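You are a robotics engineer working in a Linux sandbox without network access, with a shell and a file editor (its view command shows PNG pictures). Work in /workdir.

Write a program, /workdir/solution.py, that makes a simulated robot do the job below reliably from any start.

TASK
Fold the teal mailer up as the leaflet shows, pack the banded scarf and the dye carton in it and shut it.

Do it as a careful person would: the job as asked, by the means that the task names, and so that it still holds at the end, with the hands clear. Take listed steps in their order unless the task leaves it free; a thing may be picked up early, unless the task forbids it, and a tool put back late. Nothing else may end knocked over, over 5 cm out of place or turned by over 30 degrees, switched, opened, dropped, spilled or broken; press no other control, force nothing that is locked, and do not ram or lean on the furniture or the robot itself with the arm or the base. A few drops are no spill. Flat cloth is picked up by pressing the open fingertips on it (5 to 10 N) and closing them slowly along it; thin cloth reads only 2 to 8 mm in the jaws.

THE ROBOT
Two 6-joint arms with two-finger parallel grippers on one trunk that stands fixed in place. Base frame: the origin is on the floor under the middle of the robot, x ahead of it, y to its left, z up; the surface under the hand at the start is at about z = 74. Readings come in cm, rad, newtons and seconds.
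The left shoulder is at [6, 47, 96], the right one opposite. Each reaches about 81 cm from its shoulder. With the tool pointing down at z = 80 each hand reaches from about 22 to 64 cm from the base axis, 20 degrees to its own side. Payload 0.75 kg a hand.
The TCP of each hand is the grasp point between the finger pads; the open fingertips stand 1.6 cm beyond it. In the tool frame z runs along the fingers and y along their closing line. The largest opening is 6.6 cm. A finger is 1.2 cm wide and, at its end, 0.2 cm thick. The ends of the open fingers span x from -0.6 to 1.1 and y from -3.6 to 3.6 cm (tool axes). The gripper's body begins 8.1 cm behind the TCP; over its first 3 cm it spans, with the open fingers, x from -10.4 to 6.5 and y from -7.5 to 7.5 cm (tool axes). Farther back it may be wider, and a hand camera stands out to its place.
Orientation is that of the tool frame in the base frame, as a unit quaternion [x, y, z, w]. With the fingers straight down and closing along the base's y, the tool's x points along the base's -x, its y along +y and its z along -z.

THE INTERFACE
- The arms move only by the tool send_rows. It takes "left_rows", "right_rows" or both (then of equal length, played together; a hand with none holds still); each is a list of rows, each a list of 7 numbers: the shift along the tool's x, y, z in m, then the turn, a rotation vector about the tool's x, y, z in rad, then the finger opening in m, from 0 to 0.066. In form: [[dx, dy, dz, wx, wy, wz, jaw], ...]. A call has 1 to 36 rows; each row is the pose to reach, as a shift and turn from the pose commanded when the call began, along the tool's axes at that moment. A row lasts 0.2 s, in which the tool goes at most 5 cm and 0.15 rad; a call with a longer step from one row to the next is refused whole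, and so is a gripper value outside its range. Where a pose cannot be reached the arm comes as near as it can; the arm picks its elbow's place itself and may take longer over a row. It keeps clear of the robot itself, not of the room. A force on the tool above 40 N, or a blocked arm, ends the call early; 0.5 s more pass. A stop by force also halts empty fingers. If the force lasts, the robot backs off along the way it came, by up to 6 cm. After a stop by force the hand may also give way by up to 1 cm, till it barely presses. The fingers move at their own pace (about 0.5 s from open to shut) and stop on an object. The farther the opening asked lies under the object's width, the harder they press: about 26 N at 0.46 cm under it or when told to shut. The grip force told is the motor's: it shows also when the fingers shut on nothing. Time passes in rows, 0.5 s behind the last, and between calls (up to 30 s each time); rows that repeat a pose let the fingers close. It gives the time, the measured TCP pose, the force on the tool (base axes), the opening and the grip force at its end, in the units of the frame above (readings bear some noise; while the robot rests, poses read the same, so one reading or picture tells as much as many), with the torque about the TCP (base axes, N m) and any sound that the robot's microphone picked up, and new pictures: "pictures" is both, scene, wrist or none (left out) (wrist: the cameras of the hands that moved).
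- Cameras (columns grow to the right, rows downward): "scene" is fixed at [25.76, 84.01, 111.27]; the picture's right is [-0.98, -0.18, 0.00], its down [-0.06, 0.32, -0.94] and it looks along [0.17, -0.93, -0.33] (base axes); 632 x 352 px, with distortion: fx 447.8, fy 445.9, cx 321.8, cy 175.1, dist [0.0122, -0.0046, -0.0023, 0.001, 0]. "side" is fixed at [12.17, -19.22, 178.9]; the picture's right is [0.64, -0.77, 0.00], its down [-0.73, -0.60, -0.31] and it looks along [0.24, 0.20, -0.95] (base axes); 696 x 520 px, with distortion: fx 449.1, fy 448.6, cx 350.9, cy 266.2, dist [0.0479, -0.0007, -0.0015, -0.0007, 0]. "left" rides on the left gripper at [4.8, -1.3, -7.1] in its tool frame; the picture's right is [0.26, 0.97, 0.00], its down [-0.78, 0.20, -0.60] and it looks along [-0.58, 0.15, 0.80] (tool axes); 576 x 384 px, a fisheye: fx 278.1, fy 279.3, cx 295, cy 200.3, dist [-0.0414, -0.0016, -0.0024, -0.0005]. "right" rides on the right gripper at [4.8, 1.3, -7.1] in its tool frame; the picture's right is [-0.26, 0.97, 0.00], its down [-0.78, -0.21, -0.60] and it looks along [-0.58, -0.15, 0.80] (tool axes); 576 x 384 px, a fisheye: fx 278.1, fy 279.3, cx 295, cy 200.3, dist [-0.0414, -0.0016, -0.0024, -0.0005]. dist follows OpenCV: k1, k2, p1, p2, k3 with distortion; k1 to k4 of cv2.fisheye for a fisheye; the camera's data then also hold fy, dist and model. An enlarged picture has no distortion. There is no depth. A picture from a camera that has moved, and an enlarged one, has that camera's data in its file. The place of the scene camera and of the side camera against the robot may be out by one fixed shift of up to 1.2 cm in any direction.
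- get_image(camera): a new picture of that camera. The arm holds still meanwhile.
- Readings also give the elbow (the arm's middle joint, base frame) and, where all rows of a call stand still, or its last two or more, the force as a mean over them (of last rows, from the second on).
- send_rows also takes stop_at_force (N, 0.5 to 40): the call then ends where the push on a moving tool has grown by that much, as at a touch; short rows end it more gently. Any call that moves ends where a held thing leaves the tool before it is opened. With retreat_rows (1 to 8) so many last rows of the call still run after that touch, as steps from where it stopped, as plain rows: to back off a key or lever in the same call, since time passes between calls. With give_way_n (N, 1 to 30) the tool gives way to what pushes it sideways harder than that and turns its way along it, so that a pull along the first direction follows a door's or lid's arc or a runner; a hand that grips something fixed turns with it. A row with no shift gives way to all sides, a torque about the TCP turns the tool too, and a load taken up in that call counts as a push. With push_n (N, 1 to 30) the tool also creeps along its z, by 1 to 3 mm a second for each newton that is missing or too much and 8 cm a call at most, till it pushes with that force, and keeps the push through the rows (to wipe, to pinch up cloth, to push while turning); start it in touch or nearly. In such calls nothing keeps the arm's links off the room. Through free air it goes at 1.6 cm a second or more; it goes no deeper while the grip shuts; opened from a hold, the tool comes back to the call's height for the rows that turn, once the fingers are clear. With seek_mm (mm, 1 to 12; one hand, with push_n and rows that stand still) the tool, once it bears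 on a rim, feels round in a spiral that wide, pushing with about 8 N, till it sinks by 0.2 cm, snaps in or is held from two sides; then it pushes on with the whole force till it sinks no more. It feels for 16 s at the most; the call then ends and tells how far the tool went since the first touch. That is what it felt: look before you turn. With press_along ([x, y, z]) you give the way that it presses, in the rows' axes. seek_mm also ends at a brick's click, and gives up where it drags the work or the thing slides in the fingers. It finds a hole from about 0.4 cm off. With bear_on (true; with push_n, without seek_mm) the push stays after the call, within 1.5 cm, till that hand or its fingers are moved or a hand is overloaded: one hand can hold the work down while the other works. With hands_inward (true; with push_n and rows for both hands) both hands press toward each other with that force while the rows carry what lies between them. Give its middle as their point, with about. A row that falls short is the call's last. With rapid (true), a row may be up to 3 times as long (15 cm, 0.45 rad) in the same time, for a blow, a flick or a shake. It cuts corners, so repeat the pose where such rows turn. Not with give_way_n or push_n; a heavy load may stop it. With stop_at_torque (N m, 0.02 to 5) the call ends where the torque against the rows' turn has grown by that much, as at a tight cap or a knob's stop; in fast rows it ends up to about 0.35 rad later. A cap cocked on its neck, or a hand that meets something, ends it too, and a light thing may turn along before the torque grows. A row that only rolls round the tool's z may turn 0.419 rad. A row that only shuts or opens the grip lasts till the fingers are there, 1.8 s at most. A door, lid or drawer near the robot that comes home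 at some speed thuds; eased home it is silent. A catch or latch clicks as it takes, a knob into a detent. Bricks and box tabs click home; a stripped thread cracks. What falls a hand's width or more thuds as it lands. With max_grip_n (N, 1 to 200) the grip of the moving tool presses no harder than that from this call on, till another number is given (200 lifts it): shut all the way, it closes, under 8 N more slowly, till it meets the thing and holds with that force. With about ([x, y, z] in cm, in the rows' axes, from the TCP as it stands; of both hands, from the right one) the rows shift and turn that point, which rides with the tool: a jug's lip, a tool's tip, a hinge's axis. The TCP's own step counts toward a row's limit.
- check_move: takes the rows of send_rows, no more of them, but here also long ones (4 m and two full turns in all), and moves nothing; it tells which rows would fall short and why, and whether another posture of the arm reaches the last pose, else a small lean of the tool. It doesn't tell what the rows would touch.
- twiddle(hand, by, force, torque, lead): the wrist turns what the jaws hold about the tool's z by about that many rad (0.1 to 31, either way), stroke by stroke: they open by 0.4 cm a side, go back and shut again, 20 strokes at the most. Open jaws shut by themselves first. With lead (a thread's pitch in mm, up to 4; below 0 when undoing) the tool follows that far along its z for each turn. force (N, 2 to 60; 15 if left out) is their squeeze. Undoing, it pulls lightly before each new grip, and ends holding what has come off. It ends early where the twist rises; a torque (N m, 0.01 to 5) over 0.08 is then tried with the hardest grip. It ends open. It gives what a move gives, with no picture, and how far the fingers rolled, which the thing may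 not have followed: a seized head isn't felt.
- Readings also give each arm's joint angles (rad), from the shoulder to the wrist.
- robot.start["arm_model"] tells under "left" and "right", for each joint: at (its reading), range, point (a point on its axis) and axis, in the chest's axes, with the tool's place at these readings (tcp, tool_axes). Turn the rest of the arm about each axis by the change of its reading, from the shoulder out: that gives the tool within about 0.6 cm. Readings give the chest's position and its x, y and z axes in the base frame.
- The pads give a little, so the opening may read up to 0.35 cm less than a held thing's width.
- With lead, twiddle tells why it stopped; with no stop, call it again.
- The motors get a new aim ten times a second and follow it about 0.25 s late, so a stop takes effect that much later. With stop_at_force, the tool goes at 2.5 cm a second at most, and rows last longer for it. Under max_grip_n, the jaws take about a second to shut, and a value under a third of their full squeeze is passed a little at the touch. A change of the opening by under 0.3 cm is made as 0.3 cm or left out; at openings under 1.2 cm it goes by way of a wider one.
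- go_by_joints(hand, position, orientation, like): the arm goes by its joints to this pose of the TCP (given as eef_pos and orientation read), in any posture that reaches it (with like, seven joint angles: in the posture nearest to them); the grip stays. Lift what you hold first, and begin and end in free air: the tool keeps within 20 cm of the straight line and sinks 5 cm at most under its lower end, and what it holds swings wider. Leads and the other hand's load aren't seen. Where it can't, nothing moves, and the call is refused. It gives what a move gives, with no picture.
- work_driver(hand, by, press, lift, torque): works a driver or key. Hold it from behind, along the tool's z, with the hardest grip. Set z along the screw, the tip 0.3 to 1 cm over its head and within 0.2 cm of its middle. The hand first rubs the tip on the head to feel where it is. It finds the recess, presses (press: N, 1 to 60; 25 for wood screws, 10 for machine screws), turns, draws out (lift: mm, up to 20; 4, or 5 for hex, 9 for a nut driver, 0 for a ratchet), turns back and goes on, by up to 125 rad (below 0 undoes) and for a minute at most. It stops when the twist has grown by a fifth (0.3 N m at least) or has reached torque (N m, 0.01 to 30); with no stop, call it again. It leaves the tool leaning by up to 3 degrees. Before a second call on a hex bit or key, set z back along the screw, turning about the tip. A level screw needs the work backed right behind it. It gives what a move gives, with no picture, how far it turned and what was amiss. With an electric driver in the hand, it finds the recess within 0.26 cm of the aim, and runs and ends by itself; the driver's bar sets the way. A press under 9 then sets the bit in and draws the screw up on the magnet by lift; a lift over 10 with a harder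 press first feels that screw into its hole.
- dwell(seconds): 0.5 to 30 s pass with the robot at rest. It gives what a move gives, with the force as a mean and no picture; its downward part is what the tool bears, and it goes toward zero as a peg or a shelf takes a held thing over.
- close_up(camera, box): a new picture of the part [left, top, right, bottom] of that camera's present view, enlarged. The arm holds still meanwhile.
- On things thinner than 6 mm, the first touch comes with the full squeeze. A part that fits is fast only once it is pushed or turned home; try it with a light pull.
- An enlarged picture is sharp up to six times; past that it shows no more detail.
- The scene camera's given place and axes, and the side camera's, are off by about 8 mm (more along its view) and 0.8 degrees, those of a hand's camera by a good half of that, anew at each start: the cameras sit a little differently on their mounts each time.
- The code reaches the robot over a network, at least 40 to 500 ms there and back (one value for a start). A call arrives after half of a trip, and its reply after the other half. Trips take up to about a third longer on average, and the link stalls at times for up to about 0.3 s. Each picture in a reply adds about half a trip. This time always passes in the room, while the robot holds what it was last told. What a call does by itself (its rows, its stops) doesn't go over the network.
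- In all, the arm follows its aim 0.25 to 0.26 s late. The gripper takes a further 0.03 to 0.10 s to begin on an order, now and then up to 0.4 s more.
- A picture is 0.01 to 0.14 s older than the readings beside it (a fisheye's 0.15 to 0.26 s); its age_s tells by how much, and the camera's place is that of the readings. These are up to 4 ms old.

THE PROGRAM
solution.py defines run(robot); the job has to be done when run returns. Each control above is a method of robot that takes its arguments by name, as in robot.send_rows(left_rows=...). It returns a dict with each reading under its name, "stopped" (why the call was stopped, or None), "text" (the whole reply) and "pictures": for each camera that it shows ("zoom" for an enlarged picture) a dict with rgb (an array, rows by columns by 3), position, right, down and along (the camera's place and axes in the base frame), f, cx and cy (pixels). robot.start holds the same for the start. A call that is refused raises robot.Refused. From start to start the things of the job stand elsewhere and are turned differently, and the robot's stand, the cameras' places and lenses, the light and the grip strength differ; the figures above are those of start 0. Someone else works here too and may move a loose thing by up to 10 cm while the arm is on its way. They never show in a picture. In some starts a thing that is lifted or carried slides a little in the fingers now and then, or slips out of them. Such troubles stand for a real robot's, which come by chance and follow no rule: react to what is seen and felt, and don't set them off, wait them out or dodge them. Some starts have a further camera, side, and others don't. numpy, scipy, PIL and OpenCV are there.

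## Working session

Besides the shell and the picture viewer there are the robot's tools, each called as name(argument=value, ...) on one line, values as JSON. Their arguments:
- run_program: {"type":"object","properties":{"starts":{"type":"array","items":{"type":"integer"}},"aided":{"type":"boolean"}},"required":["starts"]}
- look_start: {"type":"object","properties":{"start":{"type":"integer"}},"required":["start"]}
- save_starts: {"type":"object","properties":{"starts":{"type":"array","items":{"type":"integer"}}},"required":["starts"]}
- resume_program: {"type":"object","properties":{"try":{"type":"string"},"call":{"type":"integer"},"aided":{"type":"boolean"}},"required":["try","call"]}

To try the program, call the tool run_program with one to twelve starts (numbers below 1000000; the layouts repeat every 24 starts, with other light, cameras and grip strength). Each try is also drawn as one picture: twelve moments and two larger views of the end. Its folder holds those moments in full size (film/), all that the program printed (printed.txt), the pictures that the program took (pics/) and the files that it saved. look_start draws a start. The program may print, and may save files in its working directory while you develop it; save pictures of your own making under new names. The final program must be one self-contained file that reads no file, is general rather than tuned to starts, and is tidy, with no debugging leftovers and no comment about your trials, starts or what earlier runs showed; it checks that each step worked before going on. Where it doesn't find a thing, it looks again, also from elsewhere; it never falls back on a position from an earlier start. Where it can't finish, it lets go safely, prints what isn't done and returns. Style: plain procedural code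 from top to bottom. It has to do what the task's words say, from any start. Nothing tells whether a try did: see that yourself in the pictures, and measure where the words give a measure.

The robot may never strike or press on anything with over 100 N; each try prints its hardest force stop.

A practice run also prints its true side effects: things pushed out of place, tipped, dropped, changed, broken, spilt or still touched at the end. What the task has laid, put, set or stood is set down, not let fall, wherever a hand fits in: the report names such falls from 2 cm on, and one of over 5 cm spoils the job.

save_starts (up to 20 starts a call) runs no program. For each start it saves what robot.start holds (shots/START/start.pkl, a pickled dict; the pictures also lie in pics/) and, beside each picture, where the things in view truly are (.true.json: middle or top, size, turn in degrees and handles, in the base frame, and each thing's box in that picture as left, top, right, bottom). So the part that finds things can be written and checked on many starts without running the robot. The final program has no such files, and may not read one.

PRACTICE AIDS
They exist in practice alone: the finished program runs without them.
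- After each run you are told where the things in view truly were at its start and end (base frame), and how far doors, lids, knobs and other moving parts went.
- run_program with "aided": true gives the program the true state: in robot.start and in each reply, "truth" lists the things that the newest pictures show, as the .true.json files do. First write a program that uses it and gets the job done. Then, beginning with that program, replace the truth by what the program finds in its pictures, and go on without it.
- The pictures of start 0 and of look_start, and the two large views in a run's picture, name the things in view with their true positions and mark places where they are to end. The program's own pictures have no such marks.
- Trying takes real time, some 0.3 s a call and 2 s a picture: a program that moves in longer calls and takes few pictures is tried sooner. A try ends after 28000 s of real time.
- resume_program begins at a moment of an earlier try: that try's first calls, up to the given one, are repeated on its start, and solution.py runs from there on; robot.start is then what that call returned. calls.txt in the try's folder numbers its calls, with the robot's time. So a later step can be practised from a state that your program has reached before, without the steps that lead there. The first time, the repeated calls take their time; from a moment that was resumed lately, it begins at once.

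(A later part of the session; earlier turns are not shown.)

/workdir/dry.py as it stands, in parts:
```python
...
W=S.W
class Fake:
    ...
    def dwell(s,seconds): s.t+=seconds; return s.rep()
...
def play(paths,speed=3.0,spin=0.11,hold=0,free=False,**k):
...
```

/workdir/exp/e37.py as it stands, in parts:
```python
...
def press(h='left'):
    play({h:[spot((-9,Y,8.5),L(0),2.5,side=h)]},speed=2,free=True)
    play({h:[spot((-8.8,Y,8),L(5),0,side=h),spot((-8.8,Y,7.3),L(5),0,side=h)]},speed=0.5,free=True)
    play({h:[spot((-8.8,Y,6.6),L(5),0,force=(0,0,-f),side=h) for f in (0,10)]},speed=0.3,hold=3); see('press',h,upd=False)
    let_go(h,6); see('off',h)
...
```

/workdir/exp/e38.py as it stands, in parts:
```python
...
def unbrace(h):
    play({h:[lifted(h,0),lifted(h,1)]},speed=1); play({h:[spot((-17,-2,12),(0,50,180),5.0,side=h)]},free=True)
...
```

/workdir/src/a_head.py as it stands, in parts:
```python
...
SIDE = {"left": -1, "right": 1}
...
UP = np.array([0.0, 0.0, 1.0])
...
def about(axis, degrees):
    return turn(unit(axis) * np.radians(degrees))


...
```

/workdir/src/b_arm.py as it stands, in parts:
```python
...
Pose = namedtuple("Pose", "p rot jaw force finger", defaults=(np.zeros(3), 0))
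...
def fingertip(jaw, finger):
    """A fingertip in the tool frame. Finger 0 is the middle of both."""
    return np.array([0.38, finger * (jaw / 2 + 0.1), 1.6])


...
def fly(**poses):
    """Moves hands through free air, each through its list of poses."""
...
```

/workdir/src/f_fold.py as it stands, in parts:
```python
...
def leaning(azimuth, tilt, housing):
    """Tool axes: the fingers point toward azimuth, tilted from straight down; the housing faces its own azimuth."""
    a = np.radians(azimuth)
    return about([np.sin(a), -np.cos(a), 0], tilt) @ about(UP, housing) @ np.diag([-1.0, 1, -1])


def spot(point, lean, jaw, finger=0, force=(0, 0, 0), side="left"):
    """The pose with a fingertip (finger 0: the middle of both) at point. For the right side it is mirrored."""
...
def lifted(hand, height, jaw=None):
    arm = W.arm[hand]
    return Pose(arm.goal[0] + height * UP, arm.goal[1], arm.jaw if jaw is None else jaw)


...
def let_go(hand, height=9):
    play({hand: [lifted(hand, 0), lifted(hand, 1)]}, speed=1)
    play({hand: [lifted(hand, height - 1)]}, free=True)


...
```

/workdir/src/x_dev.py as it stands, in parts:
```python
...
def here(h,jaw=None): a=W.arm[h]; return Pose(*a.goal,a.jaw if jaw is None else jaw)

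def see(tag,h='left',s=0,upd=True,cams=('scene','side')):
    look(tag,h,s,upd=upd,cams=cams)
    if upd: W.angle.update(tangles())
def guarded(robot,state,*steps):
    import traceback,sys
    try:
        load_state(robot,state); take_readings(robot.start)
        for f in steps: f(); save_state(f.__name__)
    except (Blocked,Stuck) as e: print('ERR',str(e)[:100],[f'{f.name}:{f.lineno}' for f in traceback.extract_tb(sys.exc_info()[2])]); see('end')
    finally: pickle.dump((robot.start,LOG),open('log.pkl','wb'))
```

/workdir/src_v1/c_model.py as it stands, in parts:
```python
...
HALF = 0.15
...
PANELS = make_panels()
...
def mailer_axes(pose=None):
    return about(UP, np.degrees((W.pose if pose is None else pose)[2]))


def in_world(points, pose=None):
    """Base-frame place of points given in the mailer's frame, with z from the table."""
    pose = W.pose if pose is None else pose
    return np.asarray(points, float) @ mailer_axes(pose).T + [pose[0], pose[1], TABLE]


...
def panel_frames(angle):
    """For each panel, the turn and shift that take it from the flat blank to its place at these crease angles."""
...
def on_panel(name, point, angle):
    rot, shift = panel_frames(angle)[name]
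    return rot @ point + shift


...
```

```bash
cd /workdir; cat exp/e37.py; echo ------; cat exp/e38.py; cat build.sh dry.py
```

```text
def curl(a1,a2,a3): return {'left outer':a1,'left top':a2,'left inner':a3}
def L(t): return np.degrees(np.arctan2(6,t)),np.hypot(6,t),-90
Y=-0.8
def hold_r(h='left',o='right'):
    for a in W.arm.values(): a.lost=True; a.lead=LEAD.copy()
    fly(left=[spot((-14,-3,14),(0,5,-45),6.0,-1),spot((-22,0,12),(0,5,-85),6.0,-1)])
    K=(180,32,0); P=lambda x,y,z,j,f=0: spot((x,y,z),K,j,0,(0,0,-f),side=h)
    fly(**{o:[spot((16,-3,12),(180,5,-90),0),P(14,-6,13,3.5),P(5.5,-6,8,3.5)]})
    play({o:[P(3.6,-5.65,4,3.5)]},speed=1,free=True)
    play({o:[P(3.6,-5.65,4,0)]},speed=0.1,hold=3); play({o:[P(3.6,-5.65,4,0,5)]},speed=0.5); see('pinch',o)
def raise_(h='left'):
    n='left inner'; S=SIDE[h]
    lift_edge(h,n,Y,6.0,(0,5,-85),-1,side=h)
    def at_end(a,depth,lean,bear=0,out=0,jaw=6.0,s=-1):
        return shifted(on_flap(n,curl(*a),Y,6.0+out,lean,jaw,s,bear=bear,gap=0,side=h),-depth*UP)
    play({h:[at_end((0,a,b),0,(0,t,-85),f) for a,b,t,f in ((12,14,8,5),(13,32,14,4),(13,47,18,4))]},speed=0.5)
    K=(0,20,-85); print('top',W.reply[h+'_finger_force'])
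    play({h:[at_end((0,13,44),0,K,0,0.5),at_end((0,10,35),0,K,0,1.6),spot((-23.3,Y,3),K,6.0,-1,side=h)]},speed=1)
    play({h:[spot((-23.3,Y,3),K,0,-1,side=h)]},hold=2)
    play({h:[spot((-22.8,Y,0.6),K,0,1,side=h)]},speed=0.7,free=True); see('rest',h,-S,upd=False)
    play({h:[spot((-22.1,Y,0.6),K,0,1,side=h)]+[at_end(a,d,K,jaw=0,s=1) for a,d in (((2,8,30),2.3),((20,8,33),2.0),((45,8,33),1.7))]},speed=0.6)
    play({h:[on_flap(n,curl(a,7,30),Y,4.4,K,j,1,side=h) for a,j in ((62,3),(82,5.5))]},speed=1); see('82',h,-S,upd=False)
    play({h:[on_flap(n,curl(60,3,25),Y,4.4,K,5.5,1,side=h),at_end((45,0,19),1.5,K,0,0,5.5,1),at_end((33,0,19),1.0,K,0,0,5.5,1),at_end((34,0,19),4.0,K,0,0,5.5,1)]},speed=1.2,free=True); see('rest',h,-S,upd=False)
def roll(h='left'):
    n='left inner'; S=SIDE[h]; K=(*L(18)[:2],-85)
    p=on_flap(n,curl(45,3,24),Y,6.0,(*K[:2],-85),5.5,1,gap=0,side=h)
    play({h:[shifted(p,-4.4*UP)]+[on_flap(n,curl(*a),Y,0.6,(*K[:2],ho),5.5,1,side=h) for a,ho in (((62,5,25),-85),((78,5,25),-85),((90,5,25),-85))]},speed=0.7); see('90',h,-S,upd=False)
    def at_(a,r,f,jaw=5.5): return spot(on_panel(n,np.array([-16.3-r,Y,-0.1]),curl(*a)),K,jaw,1,(f[0],0,-f[1]),side=h)
    play({h:[at_((91,20,35),0.5,(3,1)),at_((91,55,30),0.4,(3,3),4),at_((91,90,30),0.2,(1,6),3),at_((91,90,30),0.2,(1,9),3)]},speed=0.3,hold=6); see('210',h,-S,upd=False)
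    play({h:[at_((91,90,35),0.8,(0,2),2.0),at_((91,90,50),1.4,(0,2),1.7)]},speed=0.3); see('235',h,-S,upd=False)
def latch(h='left'):
    n='left inner'; S=SIDE[h]
    def astride(a,r1,r2,gap=0.1):
        A=on_panel('left outer',np.array([-9.33-r1,Y,-gap]),curl(*a)); B=on_panel(n,np.array([-16.3-r2,Y,-0.1]),curl(*a)); d=B-A
        return spot(B,L(np.degrees(np.arctan2(d[2],d[0]))),min(np.linalg.norm(d)-0.2,OPEN),1,side=h)
    play({h:[astride((90,88,45),3.0,3.2),astride((90,88,55),2.0,4.6)]},speed=0.5); see('233',h,-S,upd=False)
    play({h:[spot((-9.5+j/2,Y,z),L(0),j,side=h) for z,j in ((2.0,2.6),(2.3,2.0),(2.5,1.4),(2.5,0.8))]},speed=0.2,hold=2); see('shut',h,1,upd=False)
    play({h:[spot((-9,Y,1.4),L(0),0.8,force=(0,0,-5),side=h)]},speed=0.3); see('down',h,1,upd=False)
    play({h:[spot((-9,Y,1.6),L(0),2.5,side=h)]},hold=3); see('open',h,1,upd=False)
def press(h='left'):
    play({h:[spot((-9,Y,8.5),L(0),2.5,side=h)]},speed=2,free=True)
    play({h:[spot((-8.8,Y,8),L(5),0,side=h),spot((-8.8,Y,7.3),L(5),0,side=h)]},speed=0.5,free=True)
    play({h:[spot((-8.8,Y,6.6),L(5),0,force=(0,0,-f),side=h) for f in (0,10)]},speed=0.3,hold=3); see('press',h,upd=False)
    let_go(h,6); see('off',h)
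def run(robot): guarded(robot,'/workdir/runs/058_start7/press.state',hold_r,raise_,roll,latch,press)
------
def unpinch(o='right',h='left'):
    play({o:[here(o,3.5)]},hold=2)
    play({o:[spot(p,(180,32,0),3.5,side=h) for p in ((5.5,-5.8,8),(14,-6,14))]},free=True)
    fly(**{o:[spot((-17,-6,13),(0,40,100),5,side=o)]})
def brace(h):
    K=(0,50,180); P=lambda x,z,f=0: spot((x,-1.6,z),K,5.0,0,(0,0,-f),side=h)
    fly(**{h:[P(-17,12),P(-10,9)]})
    play({h:[P(-8.85,7.6)]},speed=0.7,free=True)
    play({h:[P(-8.85,7.0),P(-8.85,7.0,6)]},speed=0.4); see('brace',h)
def unbrace(h):
    play({h:[lifted(h,0),lifted(h,1)]},speed=1); play({h:[spot((-17,-2,12),(0,50,180),5.0,side=h)]},free=True)
def wing(h):
    n='left wing'; K=(15,72,-90)
    at_=lambda a,r=4.2,push=0,gap=0.4: on_flap(n,a,11.96+5.5,r,K,0,push=push,gap=gap,side=h)
    out=at_(-14,8)
    fly(**{h:[spot((-21,2,13),K,0,side=h),out]})
    play({h:[at_(-22)]},speed=1.5,free=True)
    play({h:[at_(a,push=1) for a in (0,30,60,90)]},speed=1); see('w90',h,upd=False)
    play({h:[at_(a,push=1,gap=g) for a,g in ((120,0.3),(140,0.2),(158,0.1))]},speed=1,hold=5); see('w158',h,upd=False)
    play({h:[at_(a) for a in (140,120,90,60)]+[spot((-18,0,13),K,0,side=h)]},speed=1.5); W.angle[h+' wing']=90; see('wing',h)
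def rwing():
    unpinch(); fly(left=[spot((-17,-4,14),(0,25,-45),0)]); brace('left'); wing('right'); unbrace('left'); brace('right')
def tuck(h='left'):
    def at_(a,jaw,back=0):
        rot=about([1,0,0],a)@leaning(0,60,180); p=on_panel('tuck',np.array([-5.2,22.86+3.0,HALF]),{**W.angle,'tuck':a,'lid':0})-back*rot[:,2]
        return Pose(in_world(p-rot@fingertip(jaw,0)),mailer_axes()@rot,jaw)
    fly(left=[at_(0,3.5,8),at_(0,3.5,4)])
    play({h:[at_(0,3.5)]},speed=1,free=True); play({h:[at_(0,0)]},hold=2); see('tp',h,upd=False)
    play({h:[at_(a,0) for a in range(20,121,20)]},speed=1,hold=3); see('t120',h,upd=False)
    play({h:[at_(a,0) for a in (100,80,66)]},speed=1.5); play({h:[at_(66,3)]},hold=2); play({h:[at_(66,3,9)]},free=True); W.angle['tuck']=66; see('tuck',h)
def lwing(): wing('left')
def run(robot): guarded(robot,'/workdir/runs/060_start7/press.state',rwing,tuck,lwing)
#!/bin/bash
# usage: build.sh exp.py
cd /workdir; cat src/[a-w]_*.py src/x_dev.py $1 > solution.py; python3 -c "import ast;ast.parse(open('solution.py').read())"
"""dry run of solution.py: python3 dry.py STATE [x y yaw]; prints IK trouble and clearances of free moves"""
import sys, pickle, numpy as np, types, os, traceback
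from scipy.spatial.transform import Rotation
import chk
src=open('/workdir/solution.py').read(); S=types.ModuleType('S'); exec(compile(src,'solution.py','exec'),S.__dict__)
W=S.W
class Fake:
    class Refused(Exception): pass
    t=0
    def rep(s):
        r={'stopped':None,'clock':s.t,'pictures':{},'text':''}
        for h,a in W.arm.items():
            p,R=S.forward(a,a.q)[:2]; r.update({h+'_eef_pos':p.tolist(),h+'_orientation':Rotation.from_matrix(R).as_quat().tolist(),h+'_joint angles':np.insert(a.q,2,0).tolist(),h+'_force':[0,0,0],h+'_grip_width':a.jaw,h+'_finger_force':3})
        return r
    start=property(rep)
    def get_image(s,**k): return s.rep()
    go_by_joints=close_up=get_image
    def dwell(s,seconds): s.t+=seconds; return s.rep()
F=Fake()
def play(paths,speed=3.0,spin=0.11,hold=0,free=False,**k):
    where=' '.join(f'{f.name}:{f.lineno}' for f in traceback.extract_stack()[:-1] if f.filename=='solution.py' and f.name not in('run','fly'))
    plans={}
    for h,p in paths.items():
        try:
            plans[h]=S.motor_rows(W.arm[h],S.densify(W.arm[h],p,speed,spin)); g=plans[h][-1][2][1]; e=np.degrees(S.turn_of(p[-1].rot.T@g))
            if np.linalg.norm(e)>3: print(where,h,'gives tilt %.0f twist %.0f'%(np.hypot(*e[:2]),e[2]))
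        except S.Stuck: print(where,h,'UNREACHABLE'); raise
    n=max(map(len,plans.values())); F.t+=(n+hold)*0.2+0.8; worst={}
    for i in range(n):
        for h,rows in plans.items():
            a=W.arm[h]; a.command,a.jaw,a.goal,a.force,q,a.way=rows[min(i,len(rows)-1)]; dq=np.degrees(abs(q-a.offset-a.q).max()); a.q=q-a.offset; qd=np.degrees(q)
            for key,v in (('dq',-dq if dq>22 else None),('q5',qd[4] if not 14<qd[4]<118 else None),('q4',-abs(qd[3]) if abs(qd[3])>166 else None)):
                if v is not None: worst[h[0]+' '+key]=min(v,worst.get(h[0]+' '+key,999))
        if i%2 and i<n-1: continue
        for h in plans:
            a=W.arm[h]; o=W.arm['left' if h=='right' else 'right']
            for it in filter(None,chk.report(S,(*a.goal,a.jaw),W.angle,(*o.goal,o.jaw),lim=1.0,flim=0.2).split(', ')):
                key,v=it.split()
                if free or 'HAND' in key or 'bench' in key or 'table' in key: worst[h[0]+' '+key]=min(float(v),worst.get(h[0]+' '+key,99))
    if worst: print(where,'::',', '.join(f'{k} {v:.1f}' for k,v in worst.items()))
    W.reply=F.rep(); return W.reply
S.play=play; S.see=S.say=S.look=S.save_state=S.fw=lambda *a,**k:None
_load=S.load_state
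def load(robot,path):
    _load(robot,path); S.DRY=True
    if len(sys.argv)>2:
        W.pose=np.array([float(sys.argv[1]),float(sys.argv[2]),np.radians(float(sys.argv[3]))])
S.load_state=load
os.makedirs('/tmp/dry',exist_ok=True); os.chdir('/tmp/dry')
try: S.run(F)
except S.Stuck: traceback.print_exc(limit=-5)
print('time',round(F.t))
```

resume_program(try="060_start7", call=301, aided=true)

```text
start 7: the program ran to its end; ended at 556 s after 52 calls; force stops 0; side effects: order box right roll is still touched; picture: runs/061_start7/film.png
truly, at the start (base frame, cm): teal mailer middle [35.8, 9.8, 74.1], turned -86.0 degrees; banded scarf middle [40.0, -25.9, 75.8], turned 88.0 degrees; teal mailer inside top [36.2, 9.9, 74.3], turned -86.0 degrees; dye carton middle [49.9, -26.9, 75.8], turned 79.0 degrees; teal mailer left outer wall middle [34.9, 22.3, 74.1], turned to -0.0 degrees (shut 90.0, open 0.0); teal mailer left back ear middle [43.6, 21.9, 74.1], turned to 0.0 degrees (shut 90.0, open 0.0); teal mailer back wall middle [44.6, 10.5, 74.1], turned to -0.0 degrees (shut 90.0, open 0.0); teal mailer left wall top middle [34.6, 25.8, 74.1], turned to 0.0 degrees (shut 90.0, open 0.0); teal mailer left front ear middle [26.3, 20.6, 74.1], turned to -0.0 degrees (shut 90.0, open 0.0); teal mailer front wall middle [27.1, 9.2, 74.1], turned to 0.0 degrees (shut 90.0, open 0.0); teal mailer left inner wall middle [34.4, 29.2, 74.1], turned to 0.0 degrees (shut 90.0, open 0.0); teal mailer left lid wing middle [52.5, 21.6, 74.1], turned to 0.0 degrees (shut 90.0, open 0.0); teal mailer lid middle [53.2, 11.1, 74.1], turned to -0.0 degrees (shut 90.0, open 0.0); goods board middle [45.0, -26.4, 74.4], turned 84.0 degrees; teal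 mailer right back ear middle [45.3, -1.0, 74.1], turned to 0.0 degrees (shut 90.0, open 0.0); teal mailer right outer wall middle [36.7, -2.6, 74.1], turned to -0.0 degrees (shut 90.0, open 0.0)
truly, at the end (base frame, cm): teal mailer middle [29.0, 9.2, 74.2], turned -91.0 degrees; banded scarf middle [40.0, -25.9, 75.8], turned 88.0 degrees; teal mailer inside top [29.4, 9.1, 74.3], turned -91.0 degrees; dye carton middle [49.9, -26.9, 75.8], turned 79.0 degrees; teal mailer right wall top middle [28.9, 0.1, 80.5], turned to 87.1 degrees (shut 90.0, open 0.0); teal mailer right outer wall middle [28.9, -0.2, 77.3], turned to 89.6 degrees (shut 90.0, open 0.0); teal mailer right inner wall middle [28.9, 0.5, 77.4], turned to 92.4 degrees (shut 90.0, open 0.0); teal mailer right front ear middle [25.8, 0.2, 77.2], turned to 89.5 degrees (shut 90.0, open 0.0); teal mailer right back ear middle [32.0, 0.1, 77.1], turned to 89.5 degrees (shut 90.0, open 0.0); teal mailer right lid wing middle [33.8, -1.4, 86.0], turned to 9.3 degrees (shut 90.0, open 0.0); teal mailer left lid wing middle [33.9, 19.5, 86.0], turned to 13.2 degrees (shut 90.0, open 0.0); teal mailer front wall middle [23.4, 9.2, 77.3], turned to 89.8 degrees (shut 90.0, open 0.0); teal mailer lid middle [34.3, 9.1, 86.0], turned to 1.5 degrees (shut 90.0, open 0.0); teal mailer back wall middle [34.6, 9.1, 77.3], turned to 91.0 degrees (shut 90.0, open 0.0); teal mailer left wall top middle [29.1, 18.2, 80.5], turned to 85.4 degrees (shut 90.0, open 0.0); teal mailer left back ear middle [32.2, 18.1, 77.1], turned to 89.5 degrees (shut 90.0, open 0.0)
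truly, parts that move: teal mailer left outer wall turns from 90 (shut) to 0 (open) degrees: -0 at the start, -0 to 90.7 on the way, 89.6 at the end; teal mailer left back ear turns from 90 (shut) to 0 (open) degrees: 0 at the start, 0 to 122.3 on the way, 89.5 at the end; teal mailer back wall turns from 90 (shut) to 0 (open) degrees: -0 at the start, -0 to 91.2 on the way, 91 at the end; teal mailer left wall top turns from 90 (shut) to 0 (open) degrees: 0 at the start, -0.9 to 97.5 on the way, 85.4 at the end; teal mailer left front ear turns from 90 (shut) to 0 (open) degrees: -0 at the start, -0 to 101.6 on the way, 89.5 at the end; teal mailer front wall turns from 90 (shut) to 0 (open) degrees: 0 at the start, 0 to 90.5 on the way, 89.8 at the end; teal mailer left inner wall turns from 90 (shut) to 0 (open) degrees: 0 at the start, 0 to 109.3 on the way, 94 at the end; teal mailer left lid wing turns from 90 (shut) to 0 (open) degrees: 0 at the start, -0.7 to 25.1 on the way, 13.2 at the end
  TEXT taken
[489] brace gf 0.0 l:tip [-8.8 -1.6  6.7] F [-2. -6. 14.] g 5.02 back=91 front=90 lbe=90 lfe=90 li=94 lo=90 lt=85 rfe=90 rt=87 | M [0.4 0.1] yaw 1  
[500] w90 gf 25.7 r:tip [ 8.5  1.4 12.1] F [ 8. -8.  4.] g 0.0 back=91 front=90 lbe=90 lfe=90 li=94 lo=90 lt=85 lid=2 rbe=90 rt=87 rw=14 | M [ 1.  -3.8] yaw -21  
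[504] w158 gf 26.1 r:tip [ 4.6  4.2 12. ] F [  9. -10.   4.] g 0.0 back=91 front=90 lbe=90 lfe=90 li=94 lo=90 lt=85 rt=87 rw=14 | M [ 1. -4.] yaw -22  
[508] wing gf 25.7 r:tip [18.1  0.2 13. ] F [-6.  8. -8.] g 0.0 back=91 front=90 lbe=90 lfe=90 li=94 lo=90 lt=85 rbe=90 rt=87 rw=14 | M [ 1.1 -4.4] yaw -25  
[518] brace gf 0.1 r:tip [ 8.7 -1.6  7.1] F [ 8. -1. 15.] g 4.99 back=91 front=90 lo=90 lt=85 rbe=90 rfe=90 ri=93 ro=90 rt=87 rw=14 | M [0. 0.] yaw 0  
STATE rwing clock 518.3
[524] tp gf 32.9 l:tip [-5.1  5.4 19.9] F [-1.  3.  3.] g 0.19 back=91 front=90 lt=85 rbe=90 rfe=90 ri=93 ro=90 rt=87 rw=14 tuck=-2 | M [0. 0.] yaw -0  
[530] t120 gf 33.6 l:tip [-5.3  3.1 16.2] F [-1. -8. 10.] g 0.19 back=90 front=90 li=94 lt=85 lid=4 rbe=90 rfe=90 ri=93 ro=90 rt=87 rw=10 tuck=115 | M [-0.   0.1] yaw -0  
[536] tuck gf 0.1 l:tip [-12.7  -1.3  20.3] F [-1.  8. -6.] g 2.98 back=91 front=90 lt=85 rbe=90 rfe=90 ri=93 ro=90 rt=87 rw=10 tuck=60 | M [0. 0.] yaw -0  
STATE tuck clock 536.5
[548] w90 gf 25.8 l:tip [-9.2  1.6 12. ] F [-7.  8. -4.] g 0.0 back=91 front=90 lbe=90 li=94 lo=90 lt=85 lw=25 lid=6 rbe=90 rfe=90 ri=93 ro=90 rt=87 rw=10 | M [-0.3 -2.2] yaw 14 tilt 2  
[552] w158 gf 25.4 l:tip [-4.4  4.1 12.2] F [-1. -4.  4.] g 0.0 back=91 front=91 lbe=90 lt=85 lw=13 lid=2 rbe=90 rfe=90 ri=93 ro=90 rt=87 rw=9 tuck=60 | M [ 0.1 -3.3] yaw 18 tilt 4  
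[555] wing gf 26.5 l:tip [-18.1  -0.   12.9] F [-2.  8. -7.] g 0.0 back=91 front=90 lbe=90 lt=85 lw=13 rbe=90 rfe=90 ri=92 ro=90 rt=87 rw=9 | M [ 0.2 -3.5] yaw 19  
STATE lwing clock 555.4
```

View /workdir/runs/061_start7/film.png

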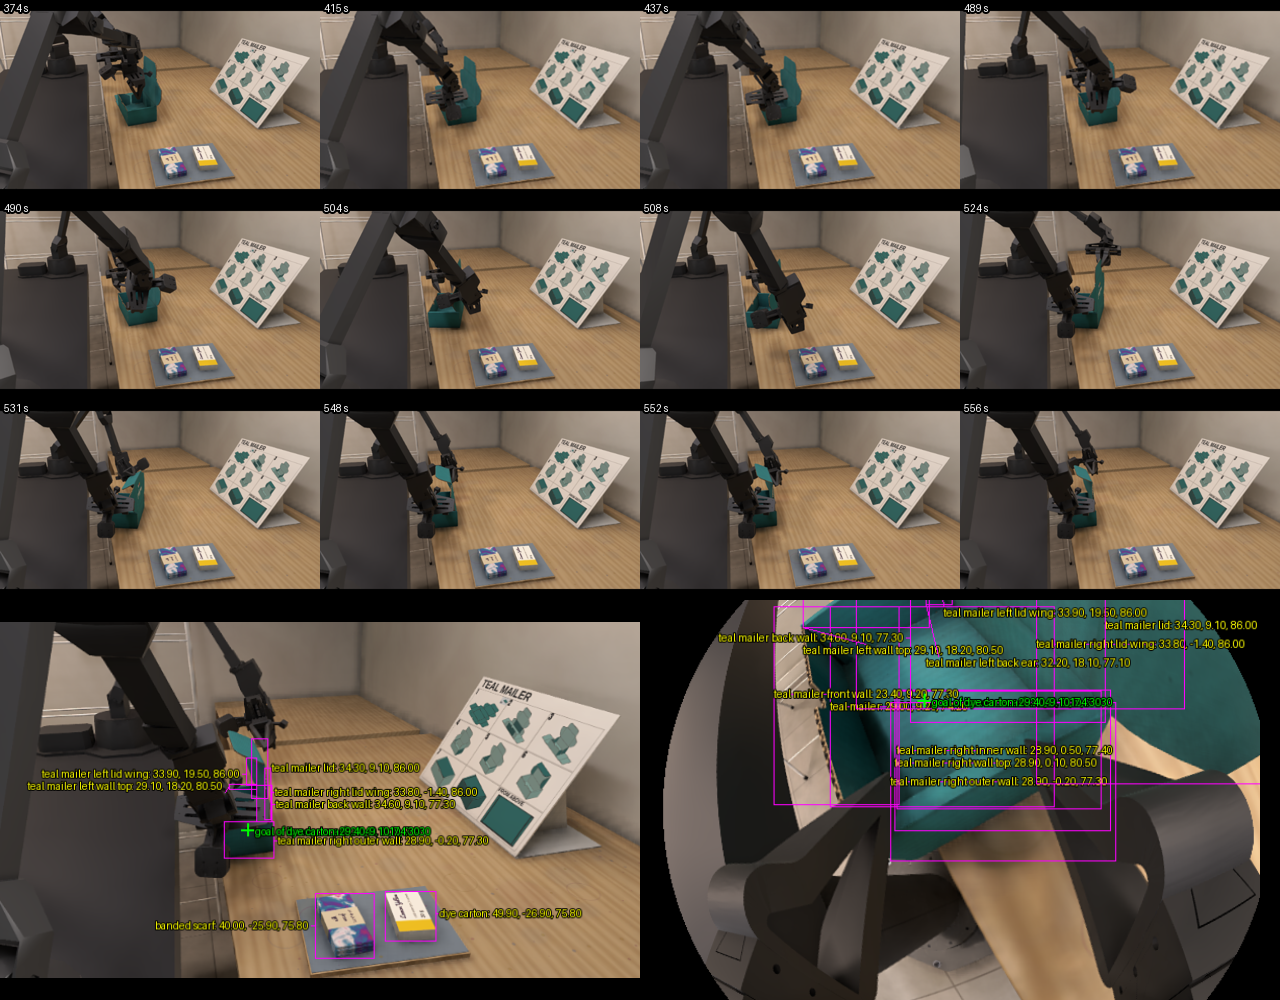

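```bash
cd /workdir; ls runs/061_start7 runs/061_start7/pics | head -70; tail -55 runs/061_start7/calls.txt | cut -c1-150
```

```text
runs/061_start7:
calls.txt
film
film.png
log.pkl
lwing.state
pics
printed.txt
rwing.state
solution.py
tuck.state

runs/061_start7/pics:
359_side.json
359_side.png
369_scene.json
369_scene.png
370_side.json
370_side.png
374_scene.json
374_scene.png
375_side.json
375_side.png
377_scene.json
377_scene.png
378_side.json
378_side.png
380_scene.json
380_scene.png
381_side.json
381_side.png
387_scene.json
387_scene.png
388_side.json
388_side.png
392_scene.json
392_scene.png
393_side.json
393_side.png
395_scene.json
395_scene.png
396_side.json
396_side.png
400_scene.json
400_scene.png
401_side.json
401_side.png
405_scene.json
405_scene.png
406_side.json
406_side.png
408_scene.json
408_scene.png
409_side.json
409_side.png
411_scene.json
411_scene.png
412_side.json
412_side.png
299 466.8 s send_rows
300 467.0 s get_image
301 467.3 s get_image
302 468.7 s send_rows
303 470.6 s send_rows
304 474.1 s send_rows
305 476.4 s send_rows
306 484.4 s send_rows
307 486.2 s send_rows
308 487.5 s send_rows
309 489.4 s send_rows
310 489.6 s get_image
311 489.9 s get_image
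312 496.1 s send_rows
313 497.4 s send_rows
314 500.3 s send_rows
315 500.5 s get_image
316 500.8 s get_image
317 503.9 s send_rows
318 504.1 s get_image
319 504.4 s get_image
320 507.8 s send_rows
321 507.9 s get_image
322 508.2 s get_image
323 509.7 s send_rows
324 511.4 s send_rows
325 515.1 s send_rows
326 516.4 s send_rows
327 518.3 s send_rows
328 518.5 s get_image
329 518.8 s get_image
330 520.9 s send_rows
331 522.4 s send_rows
332 523.7 s send_rows
333 523.9 s get_image
334 524.1 s get_image
335 530.3 s send_rows
336 530.5 s get_image
337 530.8 s get_image
338 533.8 s send_rows
339 535.2 s send_rows
340 536.5 s send_rows
341 536.7 s get_image
342 537.0 s get_image
343 543.7 s send_rows
344 545.0 s send_rows
345 547.9 s send_rows
346 548.1 s get_image
347 548.4 s get_image
348 551.6 s send_rows
349 551.8 s get_image
350 552.0 s get_image
351 555.4 s send_rows
352 555.6 s get_image
353 555.8 s get_image
```

```bash
cd /workdir; cat chk.py; cat > exp/e39.py <<'E'
def wing(h,flip=0):
    n='left wing'
    def at_(a,jaw,back=0):
        A={k:W.angle.get(k.replace('left',h),0) for k in PANELS}; A[n]=a
        r,s=panel_frames(A)[n]
        rot=r@np.array([[-1.,0,0],[0,0,-1],[0,-1,0]]).T.T@about(UP,flip)
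        p=r@np.array([-8.22-4.2,19.5+back,HALF])+s-rot@fingertip(jaw,0)
        f=np.array([-SIDE[h],1,1])
        return Pose(in_world(p*f),mailer_axes()@(rot*f[:,None]*f[[1,0,2]]),jaw)
    fly(**{h:[spot((-18,0,20),(0,0,180-flip),4,side=h),at_(0,4,4)]})
    play({h:[at_(0,4)]},speed=1,free=True); play({h:[at_(0,0)]},hold=2); see('wp',h,upd=False)
    play({h:[at_(a,0) for a in range(15,91,15)]},speed=1); see('w90',h,upd=False)
    play({h:[at_(a,0) for a in (105,120,135,145,155)]},speed=1,hold=3); see('w155',h,upd=False)
    play({h:[at_(a,0) for a in (135,120,105,90)]},speed=1.5); play({h:[at_(90,2)]},hold=2); play({h:[at_(90,2,4)]},free=True); W.angle[h+' wing']=90; see('wing',h)
def lwing(): wing('left',FLIP)
FLIP=0
def run(robot): guarded(robot,'/workdir/runs/060_start7/press.state',lwing)
E
for f in 0 180; do sed -i "s/^FLIP=.*/FLIP=$f/" exp/e39.py; ./build.sh exp/e39.py; echo flip $f; python3 dry.py; done
```

```text
"""offline clearance + IK checker"""
import numpy as np, cv2, pickle, types, glob
from scipy.spatial import cKDTree
def load(extra=''):
    S=types.ModuleType('S'); exec(''.join(open(f).read() for f in sorted(glob.glob('/workdir/src/*.py')))+extra,S.__dict__); return S
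def loft(secs,step=0.45):
    P=[]
    for (z0,*a),(z1,*b) in zip(secs,secs[1:]):
        for t in np.linspace(0,1,int(abs(z1-z0)/step)+2):
            x0,x1,y0,y1=np.array(a)*(1-t)+np.array(b)*t; z=z0+(z1-z0)*t
            xs=np.linspace(x0,x1,int((x1-x0)/step)+2); ys=np.linspace(y0,y1,int((y1-y0)/step)+2)
            P+=[(x,y,z) for i,x in enumerate(xs) for j,y in enumerate(ys) if t in(0,1) or i in(0,len(xs)-1) or j in(0,len(ys)-1)]
    return np.array(P)
FING=loft([(1.6,-0.11,0.87,0,0.21),(-2.3,-1.5,1.66,0.38,1.87),(-3.6,-2.0,2.9,0.5,2.3),(-4.9,-2.5,2.9,0.6,2.4),(-5.4,-1.9,2.0,0.65,2.3),(-8.1,-1.9,2.0,0.9,2.2)],0.35)
BODY={'rail':loft([(-8.1,-2.4,3.2,-7.3,7.3),(-10,-2.4,3.2,-7.3,7.3)],0.6),'motor':loft([(-10,-2.8,2.5,-2.2,2.2),(-21,-2.8,2.5,-2.5,2.5)],0.8),
 'housing':loft([(-9.0,-10.2,-7,-2.6,2.6),(-11,-10.4,-4.5,-2.6,2.6),(-13.5,-7,-2.8,-2.6,2.6)],0.7),'cam':loft([(-6.4,4.6,6.5,-2.3,2.3),(-8.6,3.2,6.5,-2.3,2.3)],0.6)}
def parts(p,R,jaw,f=None):
    d={k:v@R.T+p for k,v in BODY.items()}
    for s in (1,-1): d['f+' if s>0 else 'f-']=((FING+[0,jaw/2,0])*[1,s,1])@R.T+p
    return d
_SDF={}
def sdf(S,name):
    if name not in _SDF:
        m=np.zeros((1000,1000),'u1'); cv2.fillPoly(m,[np.round((np.array(S.PANELS[name][3])+50)*10).astype('i4')],1)
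        _SDF[name]=(cv2.distanceTransform(1-m,cv2.DIST_L2,0)-cv2.distanceTransform(m,cv2.DIST_L2,0))/10
    return _SDF[name]
def panel_dist(S,pts,name,fr):
    R,t=fr[name]; q=(pts-t)@R; ij=np.clip(np.round((q[:,:2]+50)*10).astype(int),0,999); d=sdf(S,name)[ij[:,1],ij[:,0]]; h=np.abs(q[:,2]-0.15)-0.15
    return np.where((d<0)&(h<0),np.maximum(d,h),np.hypot(np.maximum(d,0),np.maximum(h,0))).min()
def report(S,pose,angle,other=None,lim=0.8,flim=0.25):
    P=parts(*pose); fr=S.panel_frames(angle); out=[]
    for k,v in P.items():
        m=S.in_mailer(v); L=flim if k[0]=='f' else lim
        if m[:,2].min()<L and k[0]!='f': out.append(f'{k}/table {m[:,2].min():.1f}')
        b=np.hypot(np.maximum(v[:,0]-18,0),np.maximum(v[:,2]-83,0)).min()
        if b<2.5: out.append(f'{k}/bench {b:.1f}')
        for n in S.PANELS:
            d=panel_dist(S,m,n,fr)
            if d<L: out.append(f'{k}/{S.short(n)} {d:.1f}')
    if other is not None:
        d=cKDTree(np.vstack(list(parts(*other).values()))).query(np.vstack(list(P.values()))[::3])[0].min()
        if d<4: out.append(f'HAND {d:.1f}')
    return ', '.join(out)
def draw(S,poses,angle,views=((0,89),(200,25),(-90,0),(180,0)),sc=7,size=(330,260),centre=(0,3,5)):
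    fr=S.panel_frames(angle); ims=[]
    for az,el in views:
        az,el=np.radians([az if el<89 else -90,el]); e=np.array([np.cos(az)*np.cos(el),np.sin(az)*np.cos(el),np.sin(el)]); r=S.unit(np.cross([0,0,1],e)); u=np.cross(e,r)
        pr=lambda X:np.round(np.c_[size[0]/2+sc*(X-centre)@r,size[1]/2-sc*(X-centre)@u]).astype('i4')
        im=np.full((size[1],size[0],3),255,'u1')
        for pose in poses:
            for k,v in parts(*pose).items(): cv2.polylines(im,[cv2.convexHull(pr(S.in_mailer(v)))],True,(0,0,200) if k[0]=='f' else (90,90,90))
        for n,(R,t) in fr.items():
            o=np.array(S.PANELS[n][3]); cv2.polylines(im,[pr(np.c_[o,np.full(len(o),0.15)]@R.T+t)],True,(150,130,0))
        ims.append(im)
    return np.hstack(ims)
def setup(S,start=7,pose=(34,17,-90)):
    st=pickle.load(open(f'/workdir/shots/{start}/start.pkl','rb'))
    for h in S.HANDS: S.W.arm[h]=S.make_arm(st,h); S.W.arm[h].q=S.inverse(S.W.arm[h],np.array([36,-S.SIDE[h]*22,96.]),np.diag([-1.,1,-1]),S.W.arm[h].q)[0]; S.W.arm[h].goal=S.tool_pose(h)
    S.W.pose=np.array([pose[0],pose[1],np.radians(pose[2])])
def walk(S,h,items,other=None,quiet=False):
    arm=S.W.arm[h]
    for tag,pose,angle in items:
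        m5=9;dq=0;em=0
        for p,R,j,_ in S.densify(arm,[pose],2,0.1):
            q,e=S.inverse(arm,p,R,arm.q); dq=max(dq,abs(q-arm.q).max()); m5=min(m5,abs(q[4])); arm.q=q; em=max(em,e)
        arm.goal=pose[:2]; arm.jaw=pose[2]
        print(f'{h[0]} {tag:8s}',np.degrees(q).round().astype(int),f'q5>{np.degrees(m5):.0f} dq {np.degrees(dq):.0f}',f'MISS {em:.1f}' if em>0.05 else '',report(S,pose,angle,other))
flip 0
time 34
flip 180
guarded:690 lwing:707 wing:703 :: l cam/tuck -0.1
guarded:690 lwing:707 wing:704 left UNREACHABLE
ERR a pose is out of the arm's reach ['guarded:690', 'lwing:707', 'wing:704', 'play:25', 'motor_rows:193']
time 14
```

```bash
cd /workdir; cat > exp/e39.py <<'E'
OTHER={'left':'right','right':'left'}
def pinch(o):
    h=OTHER[o]; K=(180,32,0); P=lambda x,y,z,j,f=0: spot((x,y,z),K,j,0,(0,0,-f),side=h)
    fly(**{o:[P(16,-6,15,3.5),P(5.5,-6,8.5,3.5)]})
    play({o:[P(3.6,-5.65,4,3.5)]},speed=1,free=True)
    play({o:[P(3.6,-5.65,4,0)]},speed=0.1,hold=3); play({o:[P(3.6,-5.65,4,0,5)]},speed=0.5); see('pinch',o)
def unpinch(o):
    h=OTHER[o]
    play({o:[here(o)._replace(force=np.zeros(3))]},speed=1); play({o:[here(o,3.5)]},hold=2)
    play({o:[spot(p,(180,32,0),3.5,side=h) for p in ((5.5,-5.8,8.5),(18,-6,15))]},free=True)
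def brace(h):
    K=(0,50,180); P=lambda x,z,f=0: spot((x,-1.6,z),K,5.0,0,(0,0,-f),side=h)
    fly(**{h:[P(-17,12),P(-11,9)]})
    play({h:[P(-9.1,7.6)]},speed=0.7,free=True)
    play({h:[P(-9.1,7.0),P(-9.1,7.0,6)]},speed=0.4); see('brace',h)
def wing(h):
    n='left wing'
    def at_(a,jaw,back=0):
        A={k:W.angle.get(k.replace('left',h),0) for k in PANELS}; A[n]=a
        r,s=panel_frames(A)[n]
        rot=r@np.array([[-1.,0,0],[0,0,-1],[0,-1,0]])
        p=r@np.array([-8.22-4.2,19.5+back,HALF])+s-rot@fingertip(jaw,0)
        f=np.array([-SIDE[h],1,1])
        return Pose(in_world(p*f),mailer_axes()@(rot*f[:,None]*f[[1,0,2]]),jaw)
    fly(**{h:[spot((-18,0,20),(0,0,0),4,side=h),at_(0,4,4)]})
    play({h:[at_(0,4)]},speed=1,free=True); play({h:[at_(0,0)]},hold=2); see('wp',h,upd=False)
    play({h:[at_(a,0) for a in range(15,91,15)]},speed=1); see('w90',h,upd=False)
    play({h:[at_(a,0) for a in (105,120,135,145,155)]},speed=1,hold=3); see('w155',h,upd=False)
    play({h:[at_(a,0) for a in (135,120,105,90)]},speed=1.5); play({h:[at_(90,2)]},hold=2); play({h:[at_(90,2,4)]},free=True); W.angle[h+' wing']=90
    fly(**{h:[spot((-18,-2,20),(0,0,90),4,side=h)]}); see('wing',h)
def tuck(h='left'):
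    def at_(a,jaw,back=0):
        rot=about([1,0,0],a)@leaning(0,60,180); p=on_panel('tuck',np.array([-5.2,22.86+3.0,HALF]),{**W.angle,'tuck':a,'lid':0})-back*rot[:,2]
        return Pose(in_world(p-rot@fingertip(jaw,0)),mailer_axes()@rot,jaw)
    fly(left=[at_(0,3.5,8),at_(0,3.5,4)])
    play({h:[at_(0,3.5)]},speed=1,free=True); play({h:[at_(0,0)]},hold=2); see('tp',h,upd=False)
    play({h:[at_(a,0) for a in range(20,121,20)]},speed=1,hold=3); see('t120',h,upd=False)
    play({h:[at_(a,0) for a in (100,80,66)]},speed=1.5); play({h:[at_(66,3)]},hold=2); play({h:[at_(66,3,9)]},free=True); W.angle['tuck']=66; see('tuck',h)
def lwing(): wing('left')
def rwing(): unpinch('right'); pinch('left'); wing('right'); unpinch('left'); brace('right')
def run(robot): guarded(robot,'/workdir/runs/060_start7/press.state',lwing,rwing)
E
./build.sh exp/e39.py;  python3 dry.py
```

```text
guarded:690 rwing:732 pinch:697 :: l rail/lw -0.1
guarded:690 rwing:732 wing:720 right gives tilt 10 twist 1
guarded:690 rwing:732 unpinch:702 :: l rail/lw 0.2
time 76
```

```bash
cd /workdir; python3 - <<'E'
s=open('exp/e39.py').read()
s=s[:s.index('def lwing')]+'''def unbrace(h):
    play({h:[lifted(h,0),lifted(h,1)]},speed=1); play({h:[spot((-18,-2,13),(0,50,180),5.0,side=h)]},free=True)
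def rwing(): unpinch('right'); fly(left=[spot((-17,-4,14),(0,25,-45),0)]); brace('left'); wing('right'); unbrace('left')
def lwing(): brace('right'); wing('left')
def run(robot): guarded(robot,'/workdir/runs/060_start7/press.state',rwing,lwing,tuck)
'''
open('exp/e39.py','w').write(s)
E
./build.sh exp/e39.py;  python3 dry.py
```

```text
guarded:690 rwing:733 wing:720 right gives tilt 10 twist 1
time 102
```

resume_program(try="060_start7", call=301, aided=true)

```text
start 7: the program ran to its end; ended at 577 s after 64 calls; force stops 0; side effects: none; picture: runs/062_start7/film.png
truly, at the start (base frame, cm): teal mailer middle [35.8, 9.8, 74.1], turned -86.0 degrees; banded scarf middle [40.0, -25.9, 75.8], turned 88.0 degrees; teal mailer inside top [36.2, 9.9, 74.3], turned -86.0 degrees; dye carton middle [49.9, -26.9, 75.8], turned 79.0 degrees; teal mailer left outer wall middle [34.9, 22.3, 74.1], turned to -0.0 degrees (shut 90.0, open 0.0); teal mailer left back ear middle [43.6, 21.9, 74.1], turned to 0.0 degrees (shut 90.0, open 0.0); teal mailer back wall middle [44.6, 10.5, 74.1], turned to -0.0 degrees (shut 90.0, open 0.0); teal mailer left wall top middle [34.6, 25.8, 74.1], turned to 0.0 degrees (shut 90.0, open 0.0); teal mailer left front ear middle [26.3, 20.6, 74.1], turned to -0.0 degrees (shut 90.0, open 0.0); teal mailer front wall middle [27.1, 9.2, 74.1], turned to 0.0 degrees (shut 90.0, open 0.0); teal mailer left inner wall middle [34.4, 29.2, 74.1], turned to 0.0 degrees (shut 90.0, open 0.0); teal mailer left lid wing middle [52.5, 21.6, 74.1], turned to 0.0 degrees (shut 90.0, open 0.0); teal mailer lid middle [53.2, 11.1, 74.1], turned to -0.0 degrees (shut 90.0, open 0.0); goods board middle [45.0, -26.4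, 74.4], turned 84.0 degrees; teal mailer right back ear middle [45.3, -1.0, 74.1], turned to 0.0 degrees (shut 90.0, open 0.0); teal mailer right outer wall middle [36.7, -2.6, 74.1], turned to -0.0 degrees (shut 90.0, open 0.0)
truly, at the end (base frame, cm): teal mailer middle [38.4, 10.4, 74.1], turned -90.0 degrees; banded scarf middle [40.0, -25.9, 75.8], turned 88.0 degrees; teal mailer inside top [38.8, 10.4, 74.3], turned -90.0 degrees; dye carton middle [49.9, -26.9, 75.8], turned 79.0 degrees; teal mailer right wall top middle [38.4, 1.4, 80.5], turned to 86.0 degrees (shut 90.0, open 0.0); teal mailer right outer wall middle [38.4, 1.0, 77.3], turned to 89.6 degrees (shut 90.0, open 0.0); teal mailer right inner wall middle [38.4, 1.8, 77.4], turned to 93.4 degrees (shut 90.0, open 0.0); teal mailer right back ear middle [41.5, 1.4, 77.1], turned to 89.6 degrees (shut 90.0, open 0.0); teal mailer right lid wing middle [40.9, 1.8, 85.6], turned to 80.5 degrees (shut 90.0, open 0.0); teal mailer front wall middle [32.7, 10.4, 77.3], turned to 89.9 degrees (shut 90.0, open 0.0); teal mailer left lid wing middle [40.8, 19.0, 85.6], turned to 80.3 degrees (shut 90.0, open 0.0); teal mailer back wall middle [44.0, 10.4, 77.3], turned to 91.0 degrees (shut 90.0, open 0.0); teal mailer lid middle [43.1, 10.4, 85.9], turned to 7.3 degrees (shut 90.0, open 0.0); teal mailer tuck flap middle [39.9, 10.4, 92.7], turned to 50.5 degrees (shut 90.0, open 0.0); teal mailer left wall top middle [38.3, 19.4, 80.5], turned to 85.4 degrees (shut 90.0, open 0.0); teal mailer left front ear middle [35.1, 19.4, 77.2], turned to 89.5 degrees (shut 90.0, open 0.0)
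truly, parts that move: teal mailer left outer wall turns from 90 (shut) to 0 (open) degrees: -0 at the start, -0 to 90.4 on the way, 89.6 at the end; teal mailer left back ear turns from 90 (shut) to 0 (open) degrees: 0 at the start, 0 to 90 on the way, 89.5 at the end; teal mailer back wall turns from 90 (shut) to 0 (open) degrees: -0 at the start, -0 to 91.1 on the way, 91 at the end; teal mailer left wall top turns from 90 (shut) to 0 (open) degrees: 0 at the start, 0 to 85.4 on the way, 85.4 at the end; teal mailer left front ear turns from 90 (shut) to 0 (open) degrees: -0 at the start, -0 to 90.6 on the way, 89.5 at the end; teal mailer front wall turns from 90 (shut) to 0 (open) degrees: 0 at the start, 0 to 89.9 on the way, 89.9 at the end; teal mailer left inner wall turns from 90 (shut) to 0 (open) degrees: 0 at the start, 0 to 94 on the way, 94 at the end; teal mailer left lid wing turns from 90 (shut) to 0 (open) degrees: 0 at the start, -1.1 to 148.4 on the way, 80.3 at the end
  TEXT taken
[489] brace gf 0.2 l:tip [-9.  -1.5  6.9] F [-3. -3. 15.] g 4.9 back=91 front=90 lbe=90 lfe=90 li=94 lo=90 lt=85 ro=90 rt=86 | M [0. 0.] yaw -0  
[500] wp gf 32.6 r:tip [12.5  5.3 13.3] F [ 12. -11.  -1.] g 0.19 back=91 front=90 lbe=90 lfe=90 li=94 lo=90 lt=85 rbe=90 ro=90 rt=86 | M [0. 0.] yaw -1  
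[504] w90 gf 33.1 r:tip [ 8.2  1.2 13.6] F [ 15. -12.  -3.] g 0.19 back=90 front=90 lbe=90 lfe=91 li=94 lo=90 lt=85 ri=93 ro=90 rt=86 rw=89 | M [ 0.1 -0. ] yaw -1 tilt 1  
[509] w155 gf 32.8 r:tip [ 4.7  3.6 13.5] F [13. -9. -0.] g 0.5 back=88 front=90 lbe=90 lfe=90 li=94 lo=90 lt=85 lid=-3 rbe=90 rt=86 rw=149 tuck=-20 | M [ 0.3 -0.3] yaw -4  
[517] wing gf 0.0 r:tip [18.  -1.9 20.2] F [-14.  12.   3.] g 3.97 back=90 front=90 lbe=90 lfe=90 li=94 lo=90 lt=85 rt=86 rw=81 | M [0.5 0.4] yaw 1  
STATE rwing clock 520.0
[528] brace gf 0.1 r:tip [ 9.1 -1.3  6.9] F [ 6. -7. 17.] g 4.87 back=90 front=90 lfe=90 lo=90 lt=85 rbe=90 ri=93 ro=90 rt=86 rw=81 | M [0. 0.] yaw 0  
[538] wp gf 32.9 l:tip [-12.3   5.7  13.8] F [1. 2. 6.] g 0.19 back=90 front=90 lbe=90 lt=85 rbe=90 ri=93 ro=90 rt=86 rw=81 | M [0. 0.] yaw -0  
[543] w90 gf 33.1 l:tip [-8.2  1.6 14. ] F [-10.  -7.  -2.] g 0.19 back=89 front=90 lbe=90 li=94 lt=85 lw=89 lid=-2 rbe=90 ri=93 ro=90 rt=86 rw=81 | M [-0.1 -0.2] yaw 1 tilt 1  
[547] w155 gf 32.9 l:tip [-4.8  4.3 14. ] F [-14.  -9.  -0.] g 0.28 back=89 front=90 lbe=90 lt=85 lw=148 lid=-8 rbe=90 ri=93 ro=90 rt=86 rw=81 tuck=-23 | M [-0.1 -0.4] yaw 2  
[555] wing gf 0.0 l:tip [-18.   -2.   19.8] F [6. 7. 2.] g 4.06 back=89 front=90 li=94 lt=85 lw=80 rbe=90 ri=93 ro=90 rt=86 rw=81 | M [-0.1 -0.3] yaw 2  
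STATE lwing clock 555.2
[563] tp gf 33.0 l:tip [-5.1  5.9 20.5] F [-5. -8. -0.] g 0.19 back=89 front=90 lbe=90 lt=85 lw=80 rbe=90 ri=93 ro=90 rt=86 rw=81 | M [0. 0.] yaw 0  
[570] t120 gf 33.1 l:tip [-5.1  3.1 15.7] F [-6. -6.  8.] g 0.25 back=89 front=90 li=94 lo=90 lt=85 lw=85 lid=21 rbe=90 ri=93 ro=90 rt=86 rw=81 tuck=94 | M [0.1 2.4] yaw -12  
[576] tuck gf 0.0 l:tip [-12.8  -1.   20.7] F [ 6.  6. -6.] g 2.98 back=91 front=90 lfe=90 lt=85 lw=80 lid=7 rbe=90 ri=93 ro=90 rt=86 rw=80 tuck=50 | M [-0.5  1.8] yaw -8  
STATE tuck clock 576.1
```

```bash
cd /workdir; tail -3 runs/062_start7/calls.txt; python3 - <<'E'
s=open('exp/e39.py').read()
s=s[:s.index('def rwing')]+'''def rebrace():
    unbrace('right'); see('free'); brace('right')
def close(h='left'):
    X=-1.5
    def pt(name,r,phi,t): return on_panel(name,np.array([X,22.86+r,-0.05]),{'back':90,'lid':phi,'tuck':t})
    def front(phi,t,psi,jaw,up=0,r=3.4): return spot(pt('tuck',r,phi,t)+up*UP,(90,psi,180),jaw,1)
    def width(phi,t,psi,r=3.4):
        A=pt('tuck',r,phi,t); d=np.array([0,np.cos(np.radians(psi)),np.sin(np.radians(psi))]); a,b=pt('lid',0,phi,t),pt('lid',-5,phi,t)
        k=np.linalg.solve(np.array([d[1:],(a-b)[1:]]).T,(a-A)[1:]); print(phi,t,psi,'width',k[0].round(1),'back r',(k[1]*5).round(1),A.round(1)); return k[0]-0.2
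    p0,t0=W.angle['lid'],W.angle['tuck']
    fly(left=[spot((-12,0,25),(90,0,180),5,1),front(p0,t0,0,5,5)])
    play({h:[front(p0,t0,0,5,0.6)]},speed=1,free=True); see('over',h,1,upd=False)
    play({h:[front(p0,t0,0,5),front(p0,75,0,5),front(10,95,0,5)]},speed=0.5); see('10,95',h,1,upd=False)
    for phi,t,psi in ((20,110,0),(35,118,5),(50,118,18),(60,118,26),(70,116,30)):
        play({h:[front(phi,t,psi,width(phi,t,psi))]},speed=0.5); see(f'{phi},{t}',h,1,upd=False)
    def back(phi,psi,jaw,f=0): return spot(pt('lid',-3.0,phi,90),(90,psi,180),jaw,-1,(0,0,-f))
    play({h:[back(73,25,5.5),back(80,15,6)]},speed=0.4); see('80',h,-1,upd=False)
    play({h:[back(90,10,6,3),back(90,10,6,8)]},speed=0.4,hold=3); see('90',h,-1,upd=False)
    let_go(h,8); see('off',h)
def done(): unbrace('right'); W.robot.dwell(seconds=5); see('done')
def run(robot): guarded(robot,'/workdir/runs/062_start7/tuck.state',rebrace,close,done)
'''
open('exp/e40.py','w').write(s)
E
./build.sh exp/e40.py;  python3 dry.py
```

```text
363 576.1 s send_rows
364 576.3 s get_image
365 576.5 s get_image
guarded:690 close:744 left gives tilt 0 twist 4
guarded:690 close:745 left gives tilt 0 twist 4
20 110 0 width 3.7 back r 2.2 [-1.5 -0.8 14.7]
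guarded:690 close:747 left gives tilt 1 twist 6
35 118 5 width 3.8 back r 3.3 [-1.5 -2.3 12.5]
guarded:690 close:747 left gives tilt 1 twist 10
50 118 18 width 3.9 back r 3.5 [-1.5 -3.6 10.2]
guarded:690 close:747 left gives tilt 4 twist 22
60 118 26 width 4.0 back r 3.6 [-1.5 -4.1  8.5]
guarded:690 close:747 left gives tilt 6 twist 32
70 116 30 width 4.4 back r 4.1 [-1.5 -4.4  6.8]
guarded:690 close:747 left gives tilt 8 twist 38
guarded:690 close:749 left gives tilt 4 twist 23
guarded:690 close:750 left gives tilt 3 twist 18
guarded:690 close:751 let_go:536 :: l rail/tuck -0.1, l f-/tuck -0.1
time 45
```

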